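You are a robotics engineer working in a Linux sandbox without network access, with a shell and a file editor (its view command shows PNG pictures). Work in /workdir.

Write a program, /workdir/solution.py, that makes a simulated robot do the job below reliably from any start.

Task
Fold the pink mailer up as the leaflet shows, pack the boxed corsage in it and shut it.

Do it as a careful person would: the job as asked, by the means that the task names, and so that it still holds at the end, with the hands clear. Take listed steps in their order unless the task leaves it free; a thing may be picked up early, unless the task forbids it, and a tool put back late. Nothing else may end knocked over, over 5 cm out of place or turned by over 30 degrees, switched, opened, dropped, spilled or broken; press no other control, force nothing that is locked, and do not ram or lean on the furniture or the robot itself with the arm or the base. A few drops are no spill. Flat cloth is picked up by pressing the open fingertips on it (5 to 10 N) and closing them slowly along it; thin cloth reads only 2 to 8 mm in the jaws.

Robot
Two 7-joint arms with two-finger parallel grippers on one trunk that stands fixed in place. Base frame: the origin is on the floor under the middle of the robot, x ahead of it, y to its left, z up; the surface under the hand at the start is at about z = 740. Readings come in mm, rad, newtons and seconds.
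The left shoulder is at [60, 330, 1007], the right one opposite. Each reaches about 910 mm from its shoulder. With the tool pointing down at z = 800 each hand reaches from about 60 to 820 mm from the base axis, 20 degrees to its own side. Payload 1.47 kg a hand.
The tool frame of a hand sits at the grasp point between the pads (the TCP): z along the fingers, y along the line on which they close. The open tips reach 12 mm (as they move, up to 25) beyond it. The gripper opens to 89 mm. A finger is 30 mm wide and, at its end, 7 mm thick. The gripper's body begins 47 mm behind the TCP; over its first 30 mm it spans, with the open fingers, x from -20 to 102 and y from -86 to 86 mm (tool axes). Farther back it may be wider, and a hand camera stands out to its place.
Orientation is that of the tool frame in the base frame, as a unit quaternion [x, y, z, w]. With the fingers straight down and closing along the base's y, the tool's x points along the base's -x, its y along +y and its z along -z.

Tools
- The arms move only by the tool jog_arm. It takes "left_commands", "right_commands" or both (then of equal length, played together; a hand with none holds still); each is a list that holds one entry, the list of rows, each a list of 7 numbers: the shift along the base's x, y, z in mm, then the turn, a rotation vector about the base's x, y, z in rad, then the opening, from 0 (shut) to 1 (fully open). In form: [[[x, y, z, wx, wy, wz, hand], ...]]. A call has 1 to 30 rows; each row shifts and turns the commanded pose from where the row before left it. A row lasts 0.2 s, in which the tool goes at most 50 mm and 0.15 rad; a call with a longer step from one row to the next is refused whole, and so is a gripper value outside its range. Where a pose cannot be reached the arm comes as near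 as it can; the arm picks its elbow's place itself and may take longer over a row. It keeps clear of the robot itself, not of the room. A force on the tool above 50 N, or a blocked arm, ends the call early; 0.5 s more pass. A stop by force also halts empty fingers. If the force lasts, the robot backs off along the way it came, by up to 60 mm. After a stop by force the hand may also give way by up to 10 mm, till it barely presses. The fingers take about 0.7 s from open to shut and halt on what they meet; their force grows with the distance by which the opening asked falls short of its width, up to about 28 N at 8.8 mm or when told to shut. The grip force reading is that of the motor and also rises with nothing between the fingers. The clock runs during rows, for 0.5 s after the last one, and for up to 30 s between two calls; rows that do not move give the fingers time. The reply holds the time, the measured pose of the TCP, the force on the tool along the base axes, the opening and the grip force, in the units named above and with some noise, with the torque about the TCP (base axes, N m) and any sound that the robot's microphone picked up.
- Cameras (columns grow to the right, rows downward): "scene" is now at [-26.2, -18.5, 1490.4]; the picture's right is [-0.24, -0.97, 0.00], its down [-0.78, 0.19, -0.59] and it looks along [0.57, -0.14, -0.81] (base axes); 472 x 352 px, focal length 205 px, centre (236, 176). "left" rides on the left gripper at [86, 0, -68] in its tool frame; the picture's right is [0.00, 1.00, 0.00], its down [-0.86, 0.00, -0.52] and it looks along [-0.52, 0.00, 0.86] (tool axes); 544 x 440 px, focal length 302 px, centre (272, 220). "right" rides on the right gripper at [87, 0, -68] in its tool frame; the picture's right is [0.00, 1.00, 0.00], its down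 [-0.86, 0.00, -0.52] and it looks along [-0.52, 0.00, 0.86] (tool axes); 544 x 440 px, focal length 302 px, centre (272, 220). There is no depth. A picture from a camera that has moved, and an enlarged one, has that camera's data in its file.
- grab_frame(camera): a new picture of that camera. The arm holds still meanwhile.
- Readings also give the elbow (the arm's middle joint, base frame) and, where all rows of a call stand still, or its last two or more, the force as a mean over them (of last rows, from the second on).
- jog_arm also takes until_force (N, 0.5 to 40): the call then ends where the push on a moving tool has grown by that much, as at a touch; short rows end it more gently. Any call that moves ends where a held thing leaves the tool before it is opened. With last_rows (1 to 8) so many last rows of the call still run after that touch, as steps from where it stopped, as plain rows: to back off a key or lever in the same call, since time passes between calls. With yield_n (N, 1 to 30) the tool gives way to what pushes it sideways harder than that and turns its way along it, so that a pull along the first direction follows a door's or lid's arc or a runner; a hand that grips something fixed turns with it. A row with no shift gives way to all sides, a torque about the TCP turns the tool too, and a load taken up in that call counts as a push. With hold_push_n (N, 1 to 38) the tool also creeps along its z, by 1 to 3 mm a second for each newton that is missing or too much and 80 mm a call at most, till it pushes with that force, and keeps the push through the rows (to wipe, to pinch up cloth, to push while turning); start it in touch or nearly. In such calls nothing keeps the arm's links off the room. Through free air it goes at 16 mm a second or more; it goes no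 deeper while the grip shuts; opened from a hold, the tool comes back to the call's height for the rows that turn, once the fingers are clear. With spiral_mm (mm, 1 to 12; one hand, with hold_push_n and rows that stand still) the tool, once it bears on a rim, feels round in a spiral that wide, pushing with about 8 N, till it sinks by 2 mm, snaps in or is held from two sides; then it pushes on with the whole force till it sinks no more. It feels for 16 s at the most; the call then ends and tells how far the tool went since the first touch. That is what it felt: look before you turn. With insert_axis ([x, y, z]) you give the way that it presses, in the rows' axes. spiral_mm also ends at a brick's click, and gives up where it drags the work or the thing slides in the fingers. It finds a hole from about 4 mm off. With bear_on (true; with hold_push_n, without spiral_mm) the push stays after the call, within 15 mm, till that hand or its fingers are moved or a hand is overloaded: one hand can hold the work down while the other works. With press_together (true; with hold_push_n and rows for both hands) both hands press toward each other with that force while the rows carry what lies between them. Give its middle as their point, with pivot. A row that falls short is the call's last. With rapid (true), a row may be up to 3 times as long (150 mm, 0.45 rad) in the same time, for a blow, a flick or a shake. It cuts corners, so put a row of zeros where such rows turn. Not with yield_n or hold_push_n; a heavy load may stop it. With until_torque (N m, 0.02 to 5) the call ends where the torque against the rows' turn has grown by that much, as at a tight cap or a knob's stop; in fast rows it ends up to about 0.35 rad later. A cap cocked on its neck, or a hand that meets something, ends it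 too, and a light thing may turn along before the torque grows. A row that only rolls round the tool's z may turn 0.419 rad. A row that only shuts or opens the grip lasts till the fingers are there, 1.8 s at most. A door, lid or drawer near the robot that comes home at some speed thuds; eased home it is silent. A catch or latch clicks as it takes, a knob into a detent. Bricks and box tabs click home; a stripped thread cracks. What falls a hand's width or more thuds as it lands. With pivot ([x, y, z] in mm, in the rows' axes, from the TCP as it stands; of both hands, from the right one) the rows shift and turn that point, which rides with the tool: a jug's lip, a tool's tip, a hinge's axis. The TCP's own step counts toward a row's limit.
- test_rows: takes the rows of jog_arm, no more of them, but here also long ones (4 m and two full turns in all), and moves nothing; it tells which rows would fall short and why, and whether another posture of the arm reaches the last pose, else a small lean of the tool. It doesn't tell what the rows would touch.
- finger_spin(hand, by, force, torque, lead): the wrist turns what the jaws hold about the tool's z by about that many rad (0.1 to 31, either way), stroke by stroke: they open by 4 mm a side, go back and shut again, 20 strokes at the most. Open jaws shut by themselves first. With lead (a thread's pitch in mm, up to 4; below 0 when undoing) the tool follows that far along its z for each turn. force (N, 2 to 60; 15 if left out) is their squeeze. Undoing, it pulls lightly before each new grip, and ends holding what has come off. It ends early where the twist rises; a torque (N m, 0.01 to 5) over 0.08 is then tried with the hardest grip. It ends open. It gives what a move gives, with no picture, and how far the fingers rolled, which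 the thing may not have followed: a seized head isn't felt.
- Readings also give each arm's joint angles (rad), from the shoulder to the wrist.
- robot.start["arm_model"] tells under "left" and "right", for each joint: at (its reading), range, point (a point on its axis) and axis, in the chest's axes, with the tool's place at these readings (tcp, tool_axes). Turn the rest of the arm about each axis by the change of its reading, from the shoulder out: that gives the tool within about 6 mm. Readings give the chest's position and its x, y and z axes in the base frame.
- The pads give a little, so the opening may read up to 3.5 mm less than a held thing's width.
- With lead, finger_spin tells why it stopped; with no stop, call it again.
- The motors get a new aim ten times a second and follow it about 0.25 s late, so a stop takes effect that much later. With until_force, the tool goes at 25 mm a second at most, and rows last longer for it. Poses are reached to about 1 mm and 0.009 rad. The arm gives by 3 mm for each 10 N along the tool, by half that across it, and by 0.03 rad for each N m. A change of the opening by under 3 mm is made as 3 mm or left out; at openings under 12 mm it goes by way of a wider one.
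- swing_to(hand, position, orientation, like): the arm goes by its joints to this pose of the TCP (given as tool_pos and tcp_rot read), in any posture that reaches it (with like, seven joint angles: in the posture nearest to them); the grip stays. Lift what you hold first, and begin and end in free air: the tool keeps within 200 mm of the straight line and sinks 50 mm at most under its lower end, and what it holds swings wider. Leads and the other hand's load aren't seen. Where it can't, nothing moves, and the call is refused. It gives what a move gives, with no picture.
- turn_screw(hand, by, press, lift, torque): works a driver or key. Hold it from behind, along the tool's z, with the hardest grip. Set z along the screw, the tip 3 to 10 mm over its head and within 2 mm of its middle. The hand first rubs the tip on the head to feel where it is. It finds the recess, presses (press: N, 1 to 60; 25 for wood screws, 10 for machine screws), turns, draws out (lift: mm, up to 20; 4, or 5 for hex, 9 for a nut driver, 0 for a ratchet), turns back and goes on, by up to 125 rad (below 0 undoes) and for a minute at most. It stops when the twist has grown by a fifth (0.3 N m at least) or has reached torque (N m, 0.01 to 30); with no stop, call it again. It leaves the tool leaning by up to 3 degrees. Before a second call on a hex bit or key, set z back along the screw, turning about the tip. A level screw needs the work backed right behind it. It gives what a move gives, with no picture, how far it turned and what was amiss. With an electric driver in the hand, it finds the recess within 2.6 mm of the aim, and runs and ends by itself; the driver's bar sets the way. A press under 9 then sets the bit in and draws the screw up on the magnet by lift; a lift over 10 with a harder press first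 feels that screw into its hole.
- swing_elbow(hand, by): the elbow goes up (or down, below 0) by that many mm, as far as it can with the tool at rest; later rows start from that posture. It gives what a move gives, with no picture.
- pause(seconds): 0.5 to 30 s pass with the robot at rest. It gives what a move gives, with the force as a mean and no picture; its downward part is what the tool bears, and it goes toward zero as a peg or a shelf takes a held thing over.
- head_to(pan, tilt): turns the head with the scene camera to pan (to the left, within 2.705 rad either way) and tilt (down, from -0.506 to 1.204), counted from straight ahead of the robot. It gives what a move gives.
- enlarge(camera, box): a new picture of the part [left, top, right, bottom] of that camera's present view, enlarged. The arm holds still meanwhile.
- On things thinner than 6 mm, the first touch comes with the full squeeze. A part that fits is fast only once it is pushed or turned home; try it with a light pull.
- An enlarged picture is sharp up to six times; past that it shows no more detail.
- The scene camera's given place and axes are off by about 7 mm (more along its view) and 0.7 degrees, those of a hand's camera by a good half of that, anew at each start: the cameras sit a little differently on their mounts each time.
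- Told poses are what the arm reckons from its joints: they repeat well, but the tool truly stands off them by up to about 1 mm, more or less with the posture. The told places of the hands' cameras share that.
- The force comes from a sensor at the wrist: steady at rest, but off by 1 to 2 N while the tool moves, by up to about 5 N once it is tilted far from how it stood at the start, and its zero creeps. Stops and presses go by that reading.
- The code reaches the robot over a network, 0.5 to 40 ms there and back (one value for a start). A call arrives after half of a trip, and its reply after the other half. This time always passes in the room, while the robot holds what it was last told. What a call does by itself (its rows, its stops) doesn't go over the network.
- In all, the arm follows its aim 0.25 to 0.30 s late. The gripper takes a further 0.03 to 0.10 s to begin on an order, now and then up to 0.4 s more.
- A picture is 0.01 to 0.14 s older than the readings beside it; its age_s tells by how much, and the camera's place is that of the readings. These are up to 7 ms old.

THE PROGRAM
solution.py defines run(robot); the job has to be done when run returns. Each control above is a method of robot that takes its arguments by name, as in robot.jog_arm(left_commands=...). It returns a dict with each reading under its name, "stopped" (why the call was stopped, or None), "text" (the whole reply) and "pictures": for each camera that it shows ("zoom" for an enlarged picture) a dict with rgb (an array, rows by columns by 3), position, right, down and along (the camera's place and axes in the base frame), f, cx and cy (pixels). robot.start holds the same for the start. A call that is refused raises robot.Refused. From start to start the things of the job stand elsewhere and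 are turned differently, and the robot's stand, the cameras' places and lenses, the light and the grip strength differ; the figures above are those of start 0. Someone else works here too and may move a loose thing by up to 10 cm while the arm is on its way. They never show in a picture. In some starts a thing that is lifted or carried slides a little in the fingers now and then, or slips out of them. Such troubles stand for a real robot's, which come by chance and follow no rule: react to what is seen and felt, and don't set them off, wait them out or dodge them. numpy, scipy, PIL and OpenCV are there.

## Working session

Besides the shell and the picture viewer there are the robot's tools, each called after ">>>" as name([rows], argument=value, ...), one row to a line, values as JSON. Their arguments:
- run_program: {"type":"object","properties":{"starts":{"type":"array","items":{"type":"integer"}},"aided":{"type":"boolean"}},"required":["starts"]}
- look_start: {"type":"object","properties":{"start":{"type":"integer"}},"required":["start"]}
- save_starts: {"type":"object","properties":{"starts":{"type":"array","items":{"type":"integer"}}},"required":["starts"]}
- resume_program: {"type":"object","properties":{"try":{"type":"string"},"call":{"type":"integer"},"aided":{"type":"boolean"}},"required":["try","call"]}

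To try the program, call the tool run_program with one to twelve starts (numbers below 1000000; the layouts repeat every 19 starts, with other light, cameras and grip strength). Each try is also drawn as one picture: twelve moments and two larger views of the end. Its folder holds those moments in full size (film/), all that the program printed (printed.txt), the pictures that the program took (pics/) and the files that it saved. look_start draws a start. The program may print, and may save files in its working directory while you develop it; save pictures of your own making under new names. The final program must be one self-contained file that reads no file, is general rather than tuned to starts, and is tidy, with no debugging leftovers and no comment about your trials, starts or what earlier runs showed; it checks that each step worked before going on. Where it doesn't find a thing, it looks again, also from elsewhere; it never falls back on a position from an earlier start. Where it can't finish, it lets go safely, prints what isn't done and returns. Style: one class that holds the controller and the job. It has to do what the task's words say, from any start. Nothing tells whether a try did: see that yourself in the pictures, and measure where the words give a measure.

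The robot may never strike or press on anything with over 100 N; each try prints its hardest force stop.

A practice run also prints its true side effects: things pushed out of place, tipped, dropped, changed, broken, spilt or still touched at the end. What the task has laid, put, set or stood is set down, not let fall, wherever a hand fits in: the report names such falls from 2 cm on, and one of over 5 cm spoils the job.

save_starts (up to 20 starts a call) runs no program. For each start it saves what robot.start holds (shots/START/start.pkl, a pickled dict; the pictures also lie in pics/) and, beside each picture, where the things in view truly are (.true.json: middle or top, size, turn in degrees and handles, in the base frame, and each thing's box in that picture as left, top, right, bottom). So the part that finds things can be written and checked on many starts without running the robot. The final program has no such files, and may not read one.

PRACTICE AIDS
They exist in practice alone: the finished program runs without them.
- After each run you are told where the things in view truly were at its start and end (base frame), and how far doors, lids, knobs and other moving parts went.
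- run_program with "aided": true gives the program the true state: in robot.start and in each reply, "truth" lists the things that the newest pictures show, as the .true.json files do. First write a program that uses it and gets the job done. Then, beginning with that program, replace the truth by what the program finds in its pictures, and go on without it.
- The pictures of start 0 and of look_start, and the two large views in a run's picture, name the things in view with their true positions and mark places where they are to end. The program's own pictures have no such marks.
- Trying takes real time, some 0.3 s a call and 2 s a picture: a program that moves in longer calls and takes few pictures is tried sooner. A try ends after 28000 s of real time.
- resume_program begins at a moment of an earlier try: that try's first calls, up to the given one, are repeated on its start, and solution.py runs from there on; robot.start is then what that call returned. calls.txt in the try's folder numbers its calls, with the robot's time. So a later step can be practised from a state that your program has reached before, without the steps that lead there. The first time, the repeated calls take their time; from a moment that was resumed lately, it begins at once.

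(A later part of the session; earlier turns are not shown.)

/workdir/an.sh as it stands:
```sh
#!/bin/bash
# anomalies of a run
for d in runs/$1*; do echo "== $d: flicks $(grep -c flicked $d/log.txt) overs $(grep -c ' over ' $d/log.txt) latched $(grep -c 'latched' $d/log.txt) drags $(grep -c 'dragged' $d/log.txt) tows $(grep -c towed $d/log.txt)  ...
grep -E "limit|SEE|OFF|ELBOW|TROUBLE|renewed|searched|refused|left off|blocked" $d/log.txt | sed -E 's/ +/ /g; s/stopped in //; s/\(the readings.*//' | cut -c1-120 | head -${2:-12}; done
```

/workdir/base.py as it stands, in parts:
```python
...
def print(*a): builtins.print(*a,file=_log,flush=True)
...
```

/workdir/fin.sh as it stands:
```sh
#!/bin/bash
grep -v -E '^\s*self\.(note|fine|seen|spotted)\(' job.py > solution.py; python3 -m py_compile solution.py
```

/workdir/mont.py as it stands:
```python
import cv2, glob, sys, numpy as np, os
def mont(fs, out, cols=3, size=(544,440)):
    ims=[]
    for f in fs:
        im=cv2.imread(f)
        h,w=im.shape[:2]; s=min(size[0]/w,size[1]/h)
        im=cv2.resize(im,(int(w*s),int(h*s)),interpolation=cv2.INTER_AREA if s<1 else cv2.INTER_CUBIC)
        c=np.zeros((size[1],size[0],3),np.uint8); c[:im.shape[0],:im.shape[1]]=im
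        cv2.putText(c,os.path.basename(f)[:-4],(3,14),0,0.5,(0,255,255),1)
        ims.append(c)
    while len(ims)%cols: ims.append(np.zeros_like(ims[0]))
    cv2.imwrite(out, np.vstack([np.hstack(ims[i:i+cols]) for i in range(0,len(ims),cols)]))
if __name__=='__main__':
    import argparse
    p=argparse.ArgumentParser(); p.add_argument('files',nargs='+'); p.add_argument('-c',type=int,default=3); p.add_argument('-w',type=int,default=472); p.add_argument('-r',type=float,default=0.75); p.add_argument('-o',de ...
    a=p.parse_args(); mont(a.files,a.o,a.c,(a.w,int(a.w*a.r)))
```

>>> run_program(starts=[101,106,114,102,103,116,107,111], aided=true)

```text
start 101: the program ran to its end; ended at 544 s after 326 calls; force stops 0; side effects: none; picture: runs/098_start101/film.png
truly, at the start (base frame, mm): pink mailer middle [358.0, -1.0, 741.0], turned -65.0 degrees; boxed corsage middle [480.0, -274.0, 757.0], turned 47.0 degrees; pink mailer inside top [362.0, 1.0, 743.0], turned -65.0 degrees; pink mailer left lid wing middle [470.0, 165.0, 741.0], turned to 0.0 degrees (shut 90.0, open 0.0); pink mailer lid middle [513.0, 71.0, 741.0], turned to -0.0 degrees (shut 90.0, open 0.0); pink mailer back wall middle [436.0, 35.0, 741.0], turned to -0.0 degrees (shut 90.0, open 0.0); pink mailer left back ear middle [387.0, 139.0, 741.0], turned to 0.0 degrees (shut 90.0, open 0.0); pink mailer tuck flap middle [586.0, 104.0, 741.0], turned to -0.0 degrees (shut 90.0, open 0.0); pink mailer left outer wall middle [306.0, 111.0, 741.0], turned to -0.0 degrees (shut 90.0, open 0.0); pink mailer left wall top middle [293.0, 141.0, 741.0], turned to 0.0 degrees (shut 90.0, open 0.0); pink mailer right lid wing middle [557.0, -23.0, 741.0], turned to 0.0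 degrees (shut 90.0, open 0.0); pink mailer right back ear middle [483.0, -70.0, 741.0], turned to 0.0 degrees (shut 90.0, open 0.0); pink mailer left inner wall middle [279.0, 170.0, 741.0], turned to 0.0 degrees (shut 90.0, open 0.0); pink mailer right inner wall middle [437.0, -171.0, 741.0], turned to 0.0 degrees (shut 90.0, open 0.0); pink mailer left front ear middle [233.0, 68.0, 741.0], turned to -0.0 degrees (shut 90.0, open 0.0); pink mailer right outer wall middle [409.0, -112.0, 741.0], turned to -0.0 degrees (shut 90.0, open 0.0)
truly, at the end (base frame, mm): pink mailer left wall top middle [418.0, 230.0, 801.0], turned to 88.5 degrees (shut 90.0, open 0.0); pink mailer left outer wall middle [418.0, 234.0, 771.0], turned to 89.5 degrees (shut 90.0, open 0.0); pink mailer left inner wall middle [418.0, 227.0, 772.0], turned to 90.8 degrees (shut 90.0, open 0.0); pink mailer left lid wing middle [419.0, 222.0, 777.0], turned to 91.6 degrees (shut 90.0, open 0.0); pink mailer lid middle [419.0, 140.0, 798.0], turned to 91.2 degrees (shut 90.0, open 0.0); pink mailer back wall middle [474.0, 140.0, 771.0], turned to 91.1 degrees (shut 90.0, open 0.0); pink mailer tuck flap middle [364.0, 140.0, 770.0], turned to 88.3 degrees (shut 90.0, open 0.0); pink mailer front wall middle [361.0, 140.0, 771.0], turned to 89.2 degrees (shut 90.0, open 0.0); pink mailer right wall top middle [419.0, 50.0, 801.0], turned to 86.7 degrees (shut 90.0, open 0.0); pink mailer right outer wall middle [419.0, 47.0, 771.0], turned to 89.5 degrees (shut 90.0, open 0.0); pink mailer right lid wing middle [419.0, 58.0, 777.0], turned to 89.6 degrees (shut 90.0, open 0.0); pink mailer right inner wall middle [419.0, 54.0, 772.0], turned to 92.6 degrees (shut 90.0, open 0.0); mailer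 leaflet middle [828.0, -67.0, 873.0], turned -109.0 degrees
truly, parts that move: pink mailer left lid wing turns from 90 (shut) to 0 (open) degrees: 0 at the start, -1.1 to 156.2 on the way, 91.6 at the end; pink mailer lid turns from 90 (shut) to 0 (open) degrees: -0 at the start, -53.7 to 91.2 on the way, 91.2 at the end; pink mailer back wall turns from 90 (shut) to 0 (open) degrees: -0 at the start, -0 to 137 on the way, 91.1 at the end; pink mailer left back ear turns from 90 (shut) to 0 (open) degrees: 0 at the start, -3.5 to 158.4 on the way, 89.7 at the end; pink mailer tuck flap turns from 90 (shut) to 0 (open) degrees: -0 at the start, -0 to 110.4 on the way, 88.3 at the end; pink mailer left outer wall turns from 90 (shut) to 0 (open) degrees: -0 at the start, -1.2 to 90.5 on the way, 89.5 at the end; pink mailer left wall top turns from 90 (shut) to 0 (open) degrees: 0 at the start, 0 to 94.6 on the way, 88.5 at the end; pink mailer right lid wing turns from 90 (shut) to 0 (open) degrees: 0 at the start, -3.5 to 154.9 on the way, 89.6 at the end

start 106: the program ran to its end; ended at 548 s after 331 calls; force stops 0; side effects: none; picture: runs/098_start106/film.png
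truly, at the start (base frame, mm): pink mailer middle [393.0, 168.0, 741.0], turned -52.0 degrees; boxed corsage middle [565.0, -144.0, 757.0], turned 178.0 degrees; pink mailer inside top [396.0, 170.0, 743.0], turned -52.0 degrees; pink mailer left back ear middle [388.0, 311.0, 741.0], turned to 0.0 degrees (shut 90.0, open 0.0); pink mailer left lid wing middle [463.0, 355.0, 741.0], turned to 0.0 degrees (shut 90.0, open 0.0); pink mailer back wall middle [460.0, 221.0, 741.0], turned to -0.0 degrees (shut 90.0, open 0.0); pink mailer lid middle [527.0, 273.0, 741.0], turned to -0.0 degrees (shut 90.0, open 0.0); pink mailer left outer wall middle [317.0, 265.0, 741.0], turned to -0.0 degrees (shut 90.0, open 0.0); pink mailer left wall top middle [296.0, 290.0, 741.0], turned to 0.0 degrees (shut 90.0, open 0.0); pink mailer left inner wall middle [276.0, 316.0, 741.0], turned to 0.0 degrees (shut 90.0, open 0.0); pink mailer right inner wall middle [509.0, 20.0, 741.0], turned to 0.0 degrees (shut 90.0, open 0.0); pink mailer right front ear middle [397.0, 25.0, 741.0], turned to -0.0 degrees (shut 90.0, open 0.0); pink mailer tuck flap middle [590.0, 323.0, 741.0], turned to -0.0 degrees (shut 90.0, open 0.0); pink mailer right wall top middle [489.0, 45.0, 741.0], turned to 0.0 degrees (shut 90.0, open 0.0); pink mailer right outer wall middle [469.0, 71.0, 741.0], turned to -0.0 degrees (shut 90.0, open 0.0); pink mailer left front ear middle [255.0, 206.0, 741.0], turned to -0.0 degrees (shut 90.0, open 0.0)
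truly, at the end (base frame, mm): pink mailer left wall top middle [421.0, 226.0, 800.0], turned to 90.5 degrees (shut 90.0, open 0.0); pink mailer left outer wall middle [421.0, 230.0, 771.0], turned to 89.5 degrees (shut 90.0, open 0.0); pink mailer left inner wall middle [421.0, 222.0, 771.0], turned to 88.8 degrees (shut 90.0, open 0.0); pink mailer left lid wing middle [422.0, 218.0, 777.0], turned to 90.4 degrees (shut 90.0, open 0.0); pink mailer lid middle [421.0, 136.0, 798.0], turned to 91.5 degrees (shut 90.0, open 0.0); pink mailer back wall middle [476.0, 135.0, 771.0], turned to 90.9 degrees (shut 90.0, open 0.0); pink mailer tuck flap middle [366.0, 137.0, 770.0], turned to 88.0 degrees (shut 90.0, open 0.0); pink mailer front wall middle [363.0, 137.0, 771.0], turned to 89.4 degrees (shut 90.0, open 0.0); pink mailer right wall top middle [419.0, 46.0, 801.0], turned to 87.5 degrees (shut 90.0, open 0.0); pink mailer right outer wall middle [419.0, 43.0, 771.0], turned to 89.5 degrees (shut 90.0, open 0.0); pink mailer right lid wing middle [420.0, 54.0, 777.0], turned to 89.0 degrees (shut 90.0, open 0.0); pink mailer right inner wall middle [419.0, 50.0, 772.0], turned to 91.8 degrees (shut 90.0, open 0.0); pink mailer right front ear middle [387.0, 46.0, 770.0], turned to 89.5 degrees (shut 90.0, open 0.0); mailer leaflet middle [809.0, 23.0, 873.0], turned -109.0 degrees
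truly, parts that move: pink mailer left back ear turns from 90 (shut) to 0 (open) degrees: 0 at the start, -3.6 to 159.2 on the way, 89.7 at the end; pink mailer left lid wing turns from 90 (shut) to 0 (open) degrees: 0 at the start, -0.5 to 153 on the way, 90.4 at the end; pink mailer back wall turns from 90 (shut) to 0 (open) degrees: -0 at the start, -0 to 137.1 on the way, 90.9 at the end; pink mailer lid turns from 90 (shut) to 0 (open) degrees: -0 at the start, -53.8 to 91.5 on the way, 91.5 at the end; pink mailer left outer wall turns from 90 (shut) to 0 (open) degrees: -0 at the start, -1 to 90.5 on the way, 89.5 at the end; pink mailer left wall top turns from 90 (shut) to 0 (open) degrees: 0 at the start, 0 to 95 on the way, 90.5 at the end; pink mailer left inner wall turns from 90 (shut) to 0 (open) degrees: 0 at the start, 0 to 132.4 on the way, 88.8 at the end; pink mailer right inner wall turns from 90 (shut) to 0 (open) degrees: 0 at the start, 0 to 132.8 on the way, 91.8 at the end

start 114: the program ran to its end; ended at 571 s after 352 calls; force stops 3, the hardest at 50 N; side effects: none; picture: runs/098_start114/film.png
truly, at the start (base frame, mm): pink mailer middle [456.0, -21.0, 741.0], turned -121.0 degrees; boxed corsage middle [683.0, -283.0, 757.0], turned 43.0 degrees; pink mailer inside top [460.0, -23.0, 743.0], turned -121.0 degrees; pink mailer left front ear middle [442.0, 121.0, 741.0], turned to -0.0 degrees (shut 90.0, open 0.0); pink mailer left outer wall middle [519.0, 85.0, 741.0], turned to -0.0 degrees (shut 90.0, open 0.0); pink mailer left wall top middle [536.0, 113.0, 741.0], turned to 0.0 degrees (shut 90.0, open 0.0); pink mailer front wall middle [382.0, 22.0, 741.0], turned to 0.0 degrees (shut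 90.0, open 0.0); pink mailer left inner wall middle [552.0, 141.0, 741.0], turned to 0.0 degrees (shut 90.0, open 0.0); pink mailer right inner wall middle [361.0, -183.0, 741.0], turned to 0.0 degrees (shut 90.0, open 0.0); pink mailer left back ear middle [588.0, 35.0, 741.0], turned to 0.0 degrees (shut 90.0, open 0.0); pink mailer right wall top middle [377.0, -155.0, 741.0], turned to 0.0 degrees (shut 90.0, open 0.0); pink mailer right back ear middle [471.0, -163.0, 741.0], turned to 0.0 degrees (shut 90.0, open 0.0); pink mailer back wall middle [530.0, -65.0, 741.0], turned to -0.0 degrees (shut 90.0, open 0.0); pink mailer right outer wall middle [394.0, -127.0, 741.0], turned to -0.0 degrees (shut 90.0, open 0.0); pink mailer right front ear middle [325.0, -77.0, 741.0], turned to -0.0 degrees (shut 90.0, open 0.0); pink mailer right lid wing middle [551.0, -198.0, 741.0], turned to 0.0 degrees (shut 90.0, open 0.0)
truly, at the end (base frame, mm): pink mailer middle [421.0, 145.0, 741.0], turned -90.0 degrees; pink mailer left wall top middle [421.0, 235.0, 801.0], turned to 88.3 degrees (shut 90.0, open 0.0); pink mailer left outer wall middle [421.0, 238.0, 771.0], turned to 89.5 degrees (shut 90.0, open 0.0); pink mailer left inner wall middle [421.0, 231.0, 772.0], turned to 91.0 degrees (shut 90.0, open 0.0); pink mailer left lid wing middle [422.0, 226.0, 777.0], turned to 91.6 degrees (shut 90.0, open 0.0); pink mailer lid middle [422.0, 145.0, 798.0], turned to 91.3 degrees (shut 90.0, open 0.0); pink mailer back wall middle [477.0, 145.0, 771.0], turned to 91.1 degrees (shut 90.0, open 0.0); pink mailer tuck flap middle [367.0, 145.0, 770.0], turned to 88.3 degrees (shut 90.0, open 0.0); pink mailer front wall middle [364.0, 145.0, 771.0], turned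 to 89.3 degrees (shut 90.0, open 0.0); pink mailer right wall top middle [421.0, 54.0, 801.0], turned to 85.8 degrees (shut 90.0, open 0.0); pink mailer right outer wall middle [421.0, 51.0, 771.0], turned to 89.5 degrees (shut 90.0, open 0.0); pink mailer right inner wall middle [421.0, 58.0, 772.0], turned to 93.5 degrees (shut 90.0, open 0.0); pink mailer right lid wing middle [422.0, 63.0, 777.0], turned to 91.3 degrees (shut 90.0, open 0.0); pink mailer right front ear middle [389.0, 55.0, 770.0], turned to 89.5 degrees (shut 90.0, open 0.0)
truly, parts that move: pink mailer left front ear turns from 90 (shut) to 0 (open) degrees: -0 at the start, -10.6 to 157.2 on the way, 89.7 at the end; pink mailer left outer wall turns from 90 (shut) to 0 (open) degrees: -0 at the start, -0.7 to 90.5 on the way, 89.5 at the end; pink mailer left wall top turns from 90 (shut) to 0 (open) degrees: 0 at the start, -0.2 to 94.9 on the way, 88.3 at the end; pink mailer front wall turns from 90 (shut) to 0 (open) degrees: 0 at the start, 0 to 139.9 on the way, 89.3 at the end; pink mailer left inner wall turns from 90 (shut) to 0 (open) degrees: 0 at the start, -0.1 to 134.1 on the way, 91 at the end; pink mailer right inner wall turns from 90 (shut) to 0 (open) degrees: 0 at the start, 0 to 132 on the way, 93.5 at the end; pink mailer left back ear turns from 90 (shut) to 0 (open) degrees: 0 at the start, -4.2 to 157.5 on the way, 89.6 at the end; pink mailer right wall top turns from 90 (shut) to 0 (open) degrees: 0 at the start, -0.1 to 94.8 on the way, 85.8 at the end

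start 102: the program ran to its end; ended at 546 s after 323 calls; force stops 0; side effects: none; picture: runs/098_start102/film.png
truly, at the start (base frame, mm): pink mailer middle [315.0, 138.0, 741.0], turned -87.0 degrees; boxed corsage middle [470.0, -75.0, 757.0], turned -123.0 degrees; pink mailer inside top [319.0, 138.0, 743.0], turned -87.0 degrees; pink mailer right back ear middle [404.0, 27.0, 741.0], turned to 0.0 degrees (shut 90.0, open 0.0); pink mailer right lid wing middle [490.0, 43.0, 741.0], turned to 0.0 degrees (shut 90.0, open 0.0); pink mailer right inner wall middle [323.0, -50.0, 741.0], turned to 0.0 degrees (shut 90.0, open 0.0); pink mailer right wall top middle [322.0, -17.0, 741.0], turned to 0.0 degrees (shut 90.0, open 0.0); pink mailer right outer wall middle [320.0, 15.0, 741.0], turned to -0.0 degrees (shut 90.0, open 0.0); pink mailer left back ear middle [394.0, 257.0, 741.0], turned to 0.0 degrees (shut 90.0, open 0.0); pink mailer left outer wall middle [309.0, 261.0, 741.0], turned to -0.0 degrees (shut 90.0, open 0.0); pink mailer left wall top middle [307.0, 294.0, 741.0], turned to 0.0 degrees (shut 90.0, open 0.0); pink mailer left lid wing middle [481.0, 250.0, 741.0], turned to 0.0 degrees (shut 90.0, open 0.0); pink mailer left inner wall middle [306.0, 326.0, 741.0], turned to 0.0 degrees (shut 90.0, open 0.0); pink mailer back wall middle [401.0, 142.0, 741.0], turned to -0.0 degrees (shut 90.0, open 0.0); pink mailer lid middle [485.0, 146.0, 741.0], turned to -0.0 degrees (shut 90.0, open 0.0); pink mailer left front ear middle [225.0, 249.0, 741.0], turned to -0.0 degrees (shut 90.0, open 0.0)
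truly, at the end (base frame, mm): pink mailer middle [424.0, 138.0, 741.0], turned -91.0 degrees; pink mailer left wall top middle [425.0, 229.0, 801.0], turned to 90.1 degrees (shut 90.0, open 0.0); pink mailer left outer wall middle [425.0, 232.0, 771.0], turned to 89.5 degrees (shut 90.0, open 0.0); pink mailer left inner wall middle [425.0, 225.0, 771.0], turned to 89.2 degrees (shut 90.0, open 0.0); pink mailer left lid wing middle [425.0, 220.0, 777.0], turned to 91.3 degrees (shut 90.0, open 0.0); pink mailer lid middle [424.0, 138.0, 798.0], turned to 91.2 degrees (shut 90.0, open 0.0); pink mailer back wall middle [479.0, 137.0, 771.0], turned to 91.2 degrees (shut 90.0, open 0.0); pink mailer tuck flap middle [370.0, 139.0, 770.0], turned to 88.4 degrees (shut 90.0, open 0.0); pink mailer front wall middle [367.0, 139.0, 771.0], turned to 89.2 degrees (shut 90.0, open 0.0); pink mailer right wall top middle [422.0, 48.0, 801.0], turned to 87.0 degrees (shut 90.0, open 0.0); pink mailer right outer wall middle [422.0, 45.0, 771.0], turned to 89.5 degrees (shut 90.0, open 0.0); pink mailer right lid wing middle [423.0, 56.0, 777.0], turned to 89.7 degrees (shut 90.0, open 0.0); pink mailer right inner wall middle [422.0, 52.0, 772.0], turned to 92.3 degrees (shut 90.0, open 0.0); pink mailer right front ear middle [390.0, 49.0, 770.0], turned to 89.5 degrees (shut 90.0, open 0.0); mailer leaflet middle [738.0, 122.0, 873.0], turned -104.0 degrees
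truly, parts that move: pink mailer right back ear turns from 90 (shut) to 0 (open) degrees: 0 at the start, -1.1 to 155.4 on the way, 89.5 at the end; pink mailer right lid wing turns from 90 (shut) to 0 (open) degrees: 0 at the start, -2.1 to 154.2 on the way, 89.7 at the end; pink mailer right inner wall turns from 90 (shut) to 0 (open) degrees: 0 at the start, 0 to 133.4 on the way, 92.3 at the end; pink mailer right wall top turns from 90 (shut) to 0 (open) degrees: 0 at the start, 0 to 94.8 on the way, 87 at the end; pink mailer right outer wall turns from 90 (shut) to 0 (open) degrees: -0 at the start, -0.1 to 90.5 on the way, 89.5 at the end; pink mailer left back ear turns from 90 (shut) to 0 (open) degrees: 0 at the start, -3.4 to 160.3 on the way, 89.8 at the end; pink mailer left outer wall turns from 90 (shut) to 0 (open) degrees: -0 at the start, -1.1 to 90.5 on the way, 89.5 at the end; pink mailer left wall top turns from 90 (shut) to 0 (open) degrees: 0 at the start, 0 to 94.9 on the way, 90.1 at the end

start 103: the program ran to its end; ended at 547 s after 329 calls; force stops 0; side effects: none; picture: runs/098_start103/film.png
truly, at the start (base frame, mm): pink mailer middle [320.0, 156.0, 741.0], turned -115.0 degrees; boxed corsage middle [490.0, -101.0, 757.0], turned -52.0 degrees; pink mailer inside top [324.0, 155.0, 743.0], turned -115.0 degrees; pink mailer left outer wall middle [372.0, 268.0, 741.0], turned to -0.0 degrees (shut 90.0, open 0.0); pink mailer left wall top middle [385.0, 298.0, 741.0], turned to 0.0 degrees (shut 90.0, open 0.0); pink mailer right lid wing middle [432.0, -10.0, 741.0], turned to 0.0 degrees (shut 90.0, open 0.0); pink mailer left back ear middle [445.0, 225.0, 741.0], turned to 0.0 degrees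 (shut 90.0, open 0.0); pink mailer right back ear middle [349.0, 17.0, 741.0], turned to 0.0 degrees (shut 90.0, open 0.0); pink mailer left inner wall middle [399.0, 327.0, 741.0], turned to 0.0 degrees (shut 90.0, open 0.0); pink mailer left front ear middle [291.0, 296.0, 741.0], turned to -0.0 degrees (shut 90.0, open 0.0); pink mailer back wall middle [398.0, 120.0, 741.0], turned to -0.0 degrees (shut 90.0, open 0.0); pink mailer right wall top middle [255.0, 15.0, 741.0], turned to 0.0 degrees (shut 90.0, open 0.0); pink mailer right outer wall middle [269.0, 45.0, 741.0], turned to -0.0 degrees (shut 90.0, open 0.0); pink mailer lid middle [475.0, 85.0, 741.0], turned to -0.0 degrees (shut 90.0, open 0.0); pink mailer right inner wall middle [241.0, -15.0, 741.0], turned to 0.0 degrees (shut 90.0, open 0.0); pink mailer left lid wing middle [519.0, 179.0, 741.0], turned to 0.0 degrees (shut 90.0, open 0.0)
truly, at the end (base frame, mm): pink mailer middle [420.0, 141.0, 741.0], turned -90.0 degrees; pink mailer left wall top middle [421.0, 231.0, 801.0], turned to 89.5 degrees (shut 90.0, open 0.0); pink mailer left outer wall middle [421.0, 235.0, 771.0], turned to 89.5 degrees (shut 90.0, open 0.0); pink mailer left inner wall middle [421.0, 227.0, 772.0], turned to 89.8 degrees (shut 90.0, open 0.0); pink mailer left lid wing middle [421.0, 223.0, 777.0], turned to 89.1 degrees (shut 90.0, open 0.0); pink mailer lid middle [421.0, 141.0, 798.0], turned to 91.3 degrees (shut 90.0, open 0.0); pink mailer back wall middle [476.0, 141.0, 771.0], turned to 91.1 degrees (shut 90.0, open 0.0); pink mailer tuck flap middle [367.0, 141.0, 770.0], turned to 88.3 degrees (shut 90.0, open 0.0); pink mailer front wall middle [364.0, 141.0, 771.0], turned to 89.3 degrees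 (shut 90.0, open 0.0); pink mailer right wall top middle [420.0, 51.0, 801.0], turned to 87.5 degrees (shut 90.0, open 0.0); pink mailer right outer wall middle [420.0, 47.0, 771.0], turned to 89.5 degrees (shut 90.0, open 0.0); pink mailer right inner wall middle [420.0, 55.0, 772.0], turned to 91.8 degrees (shut 90.0, open 0.0); pink mailer right lid wing middle [421.0, 59.0, 777.0], turned to 91.2 degrees (shut 90.0, open 0.0); pink mailer right front ear middle [388.0, 51.0, 770.0], turned to 89.5 degrees (shut 90.0, open 0.0); mailer leaflet middle [774.0, 102.0, 873.0], turned -102.0 degrees
truly, parts that move: pink mailer left outer wall turns from 90 (shut) to 0 (open) degrees: -0 at the start, -1.5 to 90.5 on the way, 89.5 at the end; pink mailer left wall top turns from 90 (shut) to 0 (open) degrees: 0 at the start, -0.3 to 94.9 on the way, 89.5 at the end; pink mailer right lid wing turns from 90 (shut) to 0 (open) degrees: 0 at the start, 0 to 156 on the way, 91.2 at the end; pink mailer left back ear turns from 90 (shut) to 0 (open) degrees: 0 at the start, -3.1 to 156.8 on the way, 89.5 at the end; pink mailer right back ear turns from 90 (shut) to 0 (open) degrees: 0 at the start, -1.1 to 157.2 on the way, 89.5 at the end; pink mailer left inner wall turns from 90 (shut) to 0 (open) degrees: 0 at the start, 0 to 133.4 on the way, 89.8 at the end; pink mailer left front ear turns from 90 (shut) to 0 (open) degrees: -0 at the start, -10.3 to 156.9 on the way, 89.5 at the end; pink mailer back wall turns from 90 (shut) to 0 (open) degrees: -0 at the start, -0 to 136.7 on the way, 91.1 at the end

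start 116: the program ran to its end; ended at 567 s after 330 calls; force stops 0; side effects: none; picture: runs/098_start116/film.png
truly, at the start (base frame, mm): pink mailer middle [451.0, 28.0, 741.0], turned -59.0 degrees; boxed corsage middle [577.0, -295.0, 757.0], turned 108.0 degrees; pink mailer inside top [455.0, 30.0, 743.0], turned -59.0 degrees; pink mailer right inner wall middle [549.0, -132.0, 741.0], turned to 0.0 degrees (shut 90.0, open 0.0); pink mailer right wall top middle [532.0, -105.0, 741.0], turned to 0.0 degrees (shut 90.0, open 0.0); pink mailer left back ear middle [464.0, 170.0, 741.0], turned to 0.0 degrees (shut 90.0, open 0.0); pink mailer left outer wall middle [387.0, 133.0, 741.0], turned to -0.0 degrees (shut 90.0, open 0.0); pink mailer back wall middle [525.0, 73.0, 741.0], turned to -0.0 degrees (shut 90.0, open 0.0); pink mailer left wall top middle [370.0, 161.0, 741.0], turned to 0.0 degrees (shut 90.0, open 0.0); pink mailer right outer wall middle [515.0, -77.0, 741.0], turned to -0.0 degrees (shut 90.0, open 0.0); pink mailer right front ear middle [438.0, -114.0, 741.0], turned to -0.0 degrees (shut 90.0, open 0.0); pink mailer left front ear middle [319.0, 82.0, 741.0], turned to -0.0 degrees (shut 90.0, open 0.0); pink mailer left inner wall middle [353.0, 189.0, 741.0], turned to 0.0 degrees (shut 90.0, open 0.0); pink mailer front wall middle [378.0, -16.0, 741.0], turned to 0.0 degrees (shut 90.0, open 0.0); pink mailer left lid wing middle [544.0, 206.0, 741.0], turned to 0.0 degrees (shut 90.0, open 0.0); pink mailer lid middle [597.0, 117.0, 741.0], turned to -0.0 degrees (shut 90.0, open 0.0)
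truly, at the end (base frame, mm): pink mailer middle [420.0, 141.0, 741.0], turned -89.0 degrees; pink mailer left wall top middle [418.0, 231.0, 800.0], turned to 90.7 degrees (shut 90.0, open 0.0); pink mailer left outer wall middle [418.0, 234.0, 771.0], turned to 89.5 degrees (shut 90.0, open 0.0); pink mailer left inner wall middle [418.0, 227.0, 771.0], turned to 88.6 degrees (shut 90.0, open 0.0); pink mailer left lid wing middle [419.0, 222.0, 777.0], turned to 92.2 degrees (shut 90.0, open 0.0); pink mailer lid middle [421.0, 141.0, 799.0], turned to 91.5 degrees (shut 90.0, open 0.0); pink mailer back wall middle [476.0, 142.0, 771.0], turned to 90.5 degrees (shut 90.0, open 0.0); pink mailer tuck flap middle [366.0, 140.0, 771.0], turned to 88.0 degrees (shut 90.0, open 0.0); pink mailer front wall middle [363.0, 140.0, 771.0], turned to 89.9 degrees (shut 90.0, open 0.0); pink mailer right wall top middle [422.0, 51.0, 801.0], turned to 86.9 degrees (shut 90.0, open 0.0); pink mailer right outer wall middle [422.0, 47.0, 771.0], turned to 89.5 degrees (shut 90.0, open 0.0); pink mailer right lid wing middle [423.0, 59.0, 777.0], turned to 91.1 degrees (shut 90.0, open 0.0); pink mailer right inner wall middle [422.0, 55.0, 772.0], turned to 92.4 degrees (shut 90.0, open 0.0); pink mailer right front ear middle [390.0, 50.0, 770.0], turned to 89.5 degrees (shut 90.0, open 0.0)
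truly, parts that move: pink mailer right inner wall turns from 90 (shut) to 0 (open) degrees: 0 at the start, 0 to 132.2 on the way, 92.4 at the end; pink mailer right wall top turns from 90 (shut) to 0 (open) degrees: 0 at the start, 0 to 94.9 on the way, 86.9 at the end; pink mailer left back ear turns from 90 (shut) to 0 (open) degrees: 0 at the start, -3.5 to 159 on the way, 89.5 at the end; pink mailer left outer wall turns from 90 (shut) to 0 (open) degrees: -0 at the start, -0.9 to 90.5 on the way, 89.5 at the end; pink mailer back wall turns from 90 (shut) to 0 (open) degrees: -0 at the start, -0 to 137 on the way, 90.5 at the end; pink mailer left wall top turns from 90 (shut) to 0 (open) degrees: 0 at the start, 0 to 94.9 on the way, 90.7 at the end; pink mailer right outer wall turns from 90 (shut) to 0 (open) degrees: -0 at the start, -0.1 to 90.6 on the way, 89.5 at the end; pink mailer right front ear turns from 90 (shut) to 0 (open) degrees: -0 at the start, -9.6 to 157.5 on the way, 89.5 at the end

start 107: the program ran to its end; ended at 540 s after 324 calls; force stops 0; side effects: none; picture: runs/098_start107/film.png
truly, at the start (base frame, mm): pink mailer middle [428.0, 40.0, 741.0], turned -81.0 degrees; boxed corsage middle [613.0, -209.0, 757.0], turned 120.0 degrees; pink mailer inside top [432.0, 41.0, 743.0], turned -81.0 degrees; pink mailer right inner wall middle [457.0, -146.0, 741.0], turned to 0.0 degrees (shut 90.0, open 0.0); pink mailer right wall top middle [452.0, -114.0, 741.0], turned to 0.0 degrees (shut 90.0, open 0.0); pink mailer right outer wall middle [447.0, -82.0, 741.0], turned to -0.0 degrees (shut 90.0, open 0.0); pink mailer left outer wall middle [409.0, 161.0, 741.0], turned to -0.0 degrees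 (shut 90.0, open 0.0); pink mailer left wall top middle [404.0, 194.0, 741.0], turned to 0.0 degrees (shut 90.0, open 0.0); pink mailer left back ear middle [494.0, 166.0, 741.0], turned to 0.0 degrees (shut 90.0, open 0.0); pink mailer right back ear middle [529.0, -60.0, 741.0], turned to 0.0 degrees (shut 90.0, open 0.0); pink mailer left inner wall middle [399.0, 226.0, 741.0], turned to 0.0 degrees (shut 90.0, open 0.0); pink mailer left front ear middle [327.0, 140.0, 741.0], turned to -0.0 degrees (shut 90.0, open 0.0); pink mailer right front ear middle [362.0, -87.0, 741.0], turned to -0.0 degrees (shut 90.0, open 0.0); pink mailer back wall middle [513.0, 53.0, 741.0], turned to -0.0 degrees (shut 90.0, open 0.0); pink mailer left lid wing middle [581.0, 169.0, 741.0], turned to 0.0 degrees (shut 90.0, open 0.0); pink mailer front wall middle [343.0, 27.0, 741.0], turned to 0.0 degrees (shut 90.0, open 0.0)
truly, at the end (base frame, mm): pink mailer middle [419.0, 135.0, 741.0], turned -90.0 degrees; pink mailer left wall top middle [420.0, 225.0, 801.0], turned to 88.1 degrees (shut 90.0, open 0.0); pink mailer left outer wall middle [420.0, 228.0, 771.0], turned to 89.5 degrees (shut 90.0, open 0.0); pink mailer left inner wall middle [420.0, 221.0, 772.0], turned to 91.2 degrees (shut 90.0, open 0.0); pink mailer left lid wing middle [420.0, 217.0, 777.0], turned to 90.4 degrees (shut 90.0, open 0.0); pink mailer lid middle [420.0, 135.0, 798.0], turned to 91.2 degrees (shut 90.0, open 0.0); pink mailer back wall middle [475.0, 135.0, 771.0], turned to 91.1 degrees (shut 90.0, open 0.0); pink mailer tuck flap middle [366.0, 135.0, 770.0], turned to 88.3 degrees (shut 90.0, open 0.0); pink mailer front wall middle [363.0, 135.0, 771.0], turned to 89.3 degrees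 (shut 90.0, open 0.0); pink mailer right wall top middle [419.0, 45.0, 801.0], turned to 87.1 degrees (shut 90.0, open 0.0); pink mailer right outer wall middle [419.0, 41.0, 771.0], turned to 89.5 degrees (shut 90.0, open 0.0); pink mailer right inner wall middle [419.0, 49.0, 772.0], turned to 92.2 degrees (shut 90.0, open 0.0); pink mailer right lid wing middle [419.0, 53.0, 777.0], turned to 91.0 degrees (shut 90.0, open 0.0); pink mailer right front ear middle [387.0, 45.0, 770.0], turned to 89.5 degrees (shut 90.0, open 0.0)
truly, parts that move: pink mailer right inner wall turns from 90 (shut) to 0 (open) degrees: 0 at the start, 0 to 131.7 on the way, 92.2 at the end; pink mailer right wall top turns from 90 (shut) to 0 (open) degrees: 0 at the start, 0 to 94.9 on the way, 87.1 at the end; pink mailer right outer wall turns from 90 (shut) to 0 (open) degrees: -0 at the start, -0.1 to 90.5 on the way, 89.5 at the end; pink mailer left outer wall turns from 90 (shut) to 0 (open) degrees: -0 at the start, -0.8 to 90.5 on the way, 89.5 at the end; pink mailer left wall top turns from 90 (shut) to 0 (open) degrees: 0 at the start, -0.3 to 94.9 on the way, 88.1 at the end; pink mailer left back ear turns from 90 (shut) to 0 (open) degrees: 0 at the start, -3.7 to 158.3 on the way, 89.5 at the end; pink mailer right back ear turns from 90 (shut) to 0 (open) degrees: 0 at the start, -1.1 to 157.3 on the way, 89.5 at the end; pink mailer left inner wall turns from 90 (shut) to 0 (open) degrees: 0 at the start, 0 to 133 on the way, 91.2 at the end

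start 111: the program ran to its end; ended at 569 s after 342 calls; force stops 1, the hardest at 50 N; side effects: none; picture: runs/098_start111/film.png
truly, at the start (base frame, mm): pink mailer middle [471.0, 84.0, 741.0], turned -101.0 degrees; boxed corsage middle [611.0, -300.0, 757.0], turned -19.0 degrees; pink mailer inside top [475.0, 84.0, 743.0], turned -101.0 degrees; pink mailer left front ear middle [411.0, 214.0, 741.0], turned to -0.0 degrees (shut 90.0, open 0.0); pink mailer left outer wall middle [495.0, 205.0, 741.0], turned to -0.0 degrees (shut 90.0, open 0.0); pink mailer front wall middle [387.0, 101.0, 741.0], turned to 0.0 degrees (shut 90.0, open 0.0); pink mailer left wall top middle [502.0, 237.0, 741.0], turned to 0.0 degrees (shut 90.0, open 0.0); pink mailer left inner wall middle [508.0, 269.0, 741.0], turned to 0.0 degrees (shut 90.0, open 0.0); pink mailer left back ear middle [577.0, 180.0, 741.0], turned to 0.0 degrees (shut 90.0, open 0.0); pink mailer right inner wall middle [434.0, -100.0, 741.0], turned to 0.0 degrees (shut 90.0, open 0.0); pink mailer back wall middle [556.0, 67.0, 741.0], turned to -0.0 degrees (shut 90.0, open 0.0); pink mailer right back ear middle [532.0, -45.0, 741.0], turned to 0.0 degrees (shut 90.0, open 0.0); pink mailer right lid wing middle [619.0, -51.0, 741.0], turned to 0.0 degrees (shut 90.0, open 0.0); pink mailer right wall top middle [441.0, -69.0, 741.0], turned to 0.0 degrees (shut 90.0, open 0.0); pink mailer right front ear middle [366.0, -12.0, 741.0], turned to -0.0 degrees (shut 90.0, open 0.0); pink mailer right outer wall middle [447.0, -36.0, 741.0], turned to -0.0 degrees (shut 90.0, open 0.0)
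truly, at the end (base frame, mm): pink mailer middle [419.0, 140.0, 741.0], turned -90.0 degrees; pink mailer left wall top middle [418.0, 230.0, 800.0], turned to 90.6 degrees (shut 90.0, open 0.0); pink mailer left outer wall middle [418.0, 233.0, 771.0], turned to 89.5 degrees (shut 90.0, open 0.0); pink mailer left inner wall middle [418.0, 226.0, 771.0], turned to 88.8 degrees (shut 90.0, open 0.0); pink mailer left lid wing middle [419.0, 220.0, 777.0], turned to 94.9 degrees (shut 90.0, open 0.0); pink mailer lid middle [419.0, 140.0, 798.0], turned to 91.3 degrees (shut 90.0, open 0.0); pink mailer back wall middle [475.0, 140.0, 771.0], turned to 91.1 degrees (shut 90.0, open 0.0); pink mailer tuck flap middle [365.0, 140.0, 770.0], turned to 88.2 degrees (shut 90.0, open 0.0); pink mailer front wall middle [362.0, 139.0, 771.0], turned to 89.3 degrees (shut 90.0, open 0.0); pink mailer right wall top middle [419.0, 50.0, 801.0], turned to 86.7 degrees (shut 90.0, open 0.0); pink mailer right outer wall middle [419.0, 46.0, 771.0], turned to 89.5 degrees (shut 90.0, open 0.0); pink mailer right lid wing middle [420.0, 58.0, 777.0], turned to 90.5 degrees (shut 90.0, open 0.0); pink mailer right inner wall middle [419.0, 53.0, 772.0], turned to 92.6 degrees (shut 90.0, open 0.0); pink mailer right front ear middle [388.0, 50.0, 770.0], turned to 89.5 degrees (shut 90.0, open 0.0); mailer leaflet middle [828.0, -73.0, 873.0], turned -98.0 degrees
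truly, parts that move: pink mailer left front ear turns from 90 (shut) to 0 (open) degrees: -0 at the start, -8.8 to 157.9 on the way, 89.8 at the end; pink mailer left outer wall turns from 90 (shut) to 0 (open) degrees: -0 at the start, -0.8 to 90.5 on the way, 89.5 at the end; pink mailer front wall turns from 90 (shut) to 0 (open) degrees: 0 at the start, 0 to 139.1 on the way, 89.3 at the end; pink mailer left wall top turns from 90 (shut) to 0 (open) degrees: 0 at the start, 0 to 94.8 on the way, 90.6 at the end; pink mailer left inner wall turns from 90 (shut) to 0 (open) degrees: 0 at the start, 0 to 133.2 on the way, 88.8 at the end; pink mailer left back ear turns from 90 (shut) to 0 (open) degrees: 0 at the start, -3.4 to 158.2 on the way, 89.8 at the end; pink mailer right inner wall turns from 90 (shut) to 0 (open) degrees: 0 at the start, 0 to 131.9 on the way, 92.6 at the end; pink mailer back wall turns from 90 (shut) to 0 (open) degrees: -0 at the start, -0 to 137 on the way, 91.1 at the end
```

```bash
cd /workdir; ./fin.sh; ./an.sh 098 8 | grep -v -E 'OFF [0-9]+ (left|right) \[ ?-?[0-9]\.[0-9]? -?[0-9]\.[0-9]? -?[0-9]\.[0-9]? ?\]'; for d in runs/098*; do echo $d $(grep -o 'edge [0-9]*' $d/log.txt) $(grep flicked $d/log.txt | sed -E 's/.*w(89|64) //; s/\|.*//' | awk '{f="";for(i=1;i<=NF;i++){if($i~/^(fw|bw|riw|liw)=/)f=f" "$i}; printf "[%s ]", f}'); done
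```

```text
== runs/098_start101: flicks 4 overs 12 latched 2 drags 1 tows 1 lidback 1 held 1 cors 2 side 2 errs [-0.1  0.   0.1] [0.4 0.3 0.1]
[62 90s] searched [0. 0. 0.] fw=81 | d[1. 0.3] 0.3 
 SEE 62 ('front wall',) [-0.6 -0.4 0. ] ag 0.48 
== runs/098_start102: flicks 4 overs 12 latched 2 drags 1 tows 1 lidback 1 held 1 cors 2 side 2 errs [-0.4 -0.4 -0. ] [0.3 0.6 0.1]
== runs/098_start103: flicks 4 overs 12 latched 2 drags 1 tows 1 lidback 1 held 1 cors 2 side 2 errs [-0.1  1.2  0.1] [0.4 0.4 0.1]
[65 87s] searched [0. 0. 0.] fw=82 | d[ 0.4 -1.3] 0.2 
 SEE 65 ('front wall',) [-0.2 1.2 -0.1] ag 0.49 
== runs/098_start106: flicks 5 overs 12 latched 2 drags 1 tows 1 lidback 1 held 1 cors 2 side 2 errs [ 1.  -0.4  0.1] [0.3 0.3 0.1]
== runs/098_start107: flicks 4 overs 12 latched 2 drags 1 tows 1 lidback 1 held 1 cors 2 side 2 errs [1.  0.3 0. ] [0.4 0.3 0.1]
== runs/098_start111: flicks 5 overs 12 latched 2 drags 1 tows 1 lidback 1 held 1 cors 2 side 2 errs [-0.  -0.6  0.1] [0.3 0.3 0.1]
STOP 64 row 8 (left hand): the force on the tool passed its limit at 50 N 
[68 88s] hold renewed l[20.9 29.9 4. ] F[ 3.4 -1.7 28. ] w0 | d[2.8 1.7] 0.8 
== runs/098_start114: flicks 5 overs 12 latched 2 drags 1 tows 1 lidback 1 held 1 cors 2 side 2 errs [-0.3  0.9  0.1] [0.3 0.4 0.1]
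STOP 56 row 10 (left hand): the force on the tool passed its limit at 50 N 
[60 74s] hold renewed l[21.4 30.1 4.1] F[ 3.3 -1.1 27. ] w0 | d[5.1 0.7] 1.7 
[64 78s] searched [9. 0. 3.] fw=6 | d[5.1 0.7] 1.7 
 SEE 64 ('front wall',) [ 0.1 0.2 -0. ] ag 0.48 
STOP 67 row 8 (left hand): the force on the tool passed its limit at 50 N 
[71 89s] hold renewed l[16.1 28.3 3.8] F[ 3.6 -1.5 27.3] w0 fw=7 | d[3.3 1. ] 1.2 
STOP 72 row 7 (left hand): the force on the tool passed its limit at 50 N 
[76 96s] hold renewed l[16.9 28. 4. ] F[ 3. -1.2 27.1] w0 fw=9 | d[5.5 1.9] 2.3 
== runs/098_start116: flicks 4 overs 12 latched 2 drags 1 tows 1 lidback 1 held 1 cors 2 side 2 errs [ 0.9  0.1 -0. ] [0.4 0.4 0.2]
[59 77s] searched [0. 0. 0.] fw=25 | d[1.8 0.5] 1.0 
 SEE 59 ('front wall',) [ 0.7 0. -0.1] ag 0.44 
[64 93s] searched [0. 0. 0.] fw=82 | d[-0.7 0. ] 0.3 
 SEE 64 ('front wall',) [ 0.6 -0.1 -0.2] ag 0.46 
runs/098_start101 edge 230 [ fw=14 ][ bw=33 fw=81 ][ bw=74 fw=75 riw=63 ][ bw=87 fw=91 liw=63 riw=92 ]
runs/098_start102 edge 180 [ fw=15 ][ bw=33 fw=82 ][ bw=73 fw=76 riw=64 ][ bw=87 fw=91 liw=65 ]
runs/098_start103 edge 181 [ fw=57 ][ bw=33 fw=82 ][ bw=74 fw=76 riw=64 ][ bw=87 fw=91 liw=61 ]
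runs/098_start106 edge 231 [ fw=8 ][ fw=64 ][ bw=33 fw=82 ][ bw=73 fw=76 riw=63 ][ bw=87 fw=91 liw=64 ]
runs/098_start107 edge 281 [ fw=20 ][ bw=34 fw=82 ][ bw=72 fw=77 riw=65 ][ bw=87 fw=91 liw=61 ]
runs/098_start111 edge 280 [ ][ fw=57 ][ bw=34 fw=82 ][ bw=73 fw=76 riw=63 ][ bw=87 fw=91 liw=65 ]
runs/098_start114 edge 329 [ fw=6 ][ fw=62 ][ bw=33 fw=82 ][ bw=73 fw=76 riw=66 ][ bw=87 fw=91 liw=62 riw=92 ]
runs/098_start116 edge 282 [ fw=58 ][ bw=33 fw=82 ][ bw=73 fw=77 riw=66 ][ bw=87 fw=91 liw=62 ]
```

```bash
cd /workdir; cmp job.py job_v8.py && ./fin.sh && wc -l solution.py && grep -n -E 'self\.(note|fine|seen|spotted)\(|truth|open\(|log\(' solution.py | grep -v 'np\.log'; python3 - <<'EOF'
import ast, re
src = open('/workdir/solution.py').read()
tree = ast.parse(src)
names = [n.name for n in ast.walk(tree) if isinstance(n, ast.FunctionDef)] + [t.id for n in tree.body if isinstance(n, ast.Assign) for t in ast.walk(n.targets[0]) if isinstance(t, ast.Name)]
print('unused:', [n for n in set(names) if len(re.findall(r'\b' + n + r'\b', src)) < 2])
print('classes:', [n.name for n in tree.body if isinstance(n, ast.ClassDef)], 'longest line', max(map(len, src.split('\n'))))
EOF
sed -n '/def flick/,/def fold_until/p' solution.py; ls runs | tail -3
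```

```text
1318 solution.py
unused: ['__init__']
classes: ['MailerJob'] longest line 139
    def flick(self, side, hinge, edge, outward, yaw, lead, path, then, width=FULL):
        """Raises a flap that lies flat: a pad presses on its edge, takes it up by friction and then tilts in under it.
        The path gives the edge's way as shifts from where it lies; then is the way that the hand takes next."""
        outward = vec(*outward, 0)
        radius = path[-1] @ path[-1] / (-2 * path[-1] @ outward)

        def pad(out, shift=(0, 0, 0)):
            tilt = 1.05 * CARD / width + np.interp(shift[2], (6, 36), (0, 0.16)) * (out < 0)
            axes = Rotation.from_rotvec(tilt * np.cross([0, 0, 1], outward)).as_matrix() @ hand(side, yaw=yaw)
            return self.at(vec(*edge, 0) + outward * out + shift, axes, width, outward)

        def raised():
            self.look(side, hinge)
            return radius * sin(min(self.fold[hinge], 90)) > 13

        self.enter(side, [pad(7, (0, 0, 130)), pad(7), pad(-lead, path[-1]), pad(15, path[-1] * vec(0, 0, 1)), *then])
        for more in (0, 1.5, -1.5, 3, 0, 4.5, -1.5, 1, 3, -2.5, 6, 0):
            if raised():
                return
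            self.go(side, pad(7, (0, 0, 12)), pad(7, (0, 0, 4)))
            self.go(side, pad(7, (0, 0, -4)), step=1, until_force=2)
            floor = vec(0, 0, self.measured(side)[0][2] - pad(7)[0][2])
            dip = vec(0, 0, -0.8 - 0.3 * lead * max(outward[0], 0))
            way = [pad(-(lead + more) * part, floor + dip * part) for part in (-0.2, 0, 0.2, 0.4, 0.6, 0.75, 0.9, 1, 1)]
            lift = [dip + vec(0, 0, 1.5), 0.5 * path[0], path[0], 0.7 * path[0] + 0.3 * path[1], 0.35 * path[0] + 0.65 * path[1]]
            way += [pad(-lead - more, floor + shift) for shift in (*lift, *path[1:])]
            self.go(side, *way, step=9)
            self.go(side, pad(15, path[-1]), pad(15, path[-1] * vec(0, 0, 1)))
        if not raised():
            raise RuntimeError(f'the {hinge} could not be raised')

    def fold_until(self, side, hinge, least, fold, leave, dwell, *others):
098_start111
098_start114
098_start116
```

```bash
cd /workdir && wc -l solution.py && cat fin.sh && cat ver.sh && cp solution.py /tmp/sol_before.py && ./fin.sh && cmp solution.py /tmp/sol_before.py && echo same
```

```text
1318 solution.py
#!/bin/bash
grep -v -E '^\s*self\.(note|fine|seen|spotted)\(' job.py > solution.py; python3 -m py_compile solution.py
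#!/bin/bash
# montage: corsage-in-mailer picture, zoom before closing, last zoom, last side view for each try of a run
fs=""
for d in runs/$1_start*; do
  r=$(ls $d/pics/*_right.png | sort -V | tail -2 | head -1)
  z=$(ls $d/pics/*_zoom.png | sort -V | tail -2 | head -1)
  y=$(ls $d/pics/*_zoom.png | sort -V | tail -1)
  l=$(ls $d/pics/*_left.png | sort -V | tail -1)
  fs="$fs $r $z $y $l"; echo $d $(wc -l < $d/calls.txt) calls, $(tail -1 $d/calls.txt), printed: $(cat $d/printed.txt)
done
python3 mont.py $fs -c 4 -w 380
same
```

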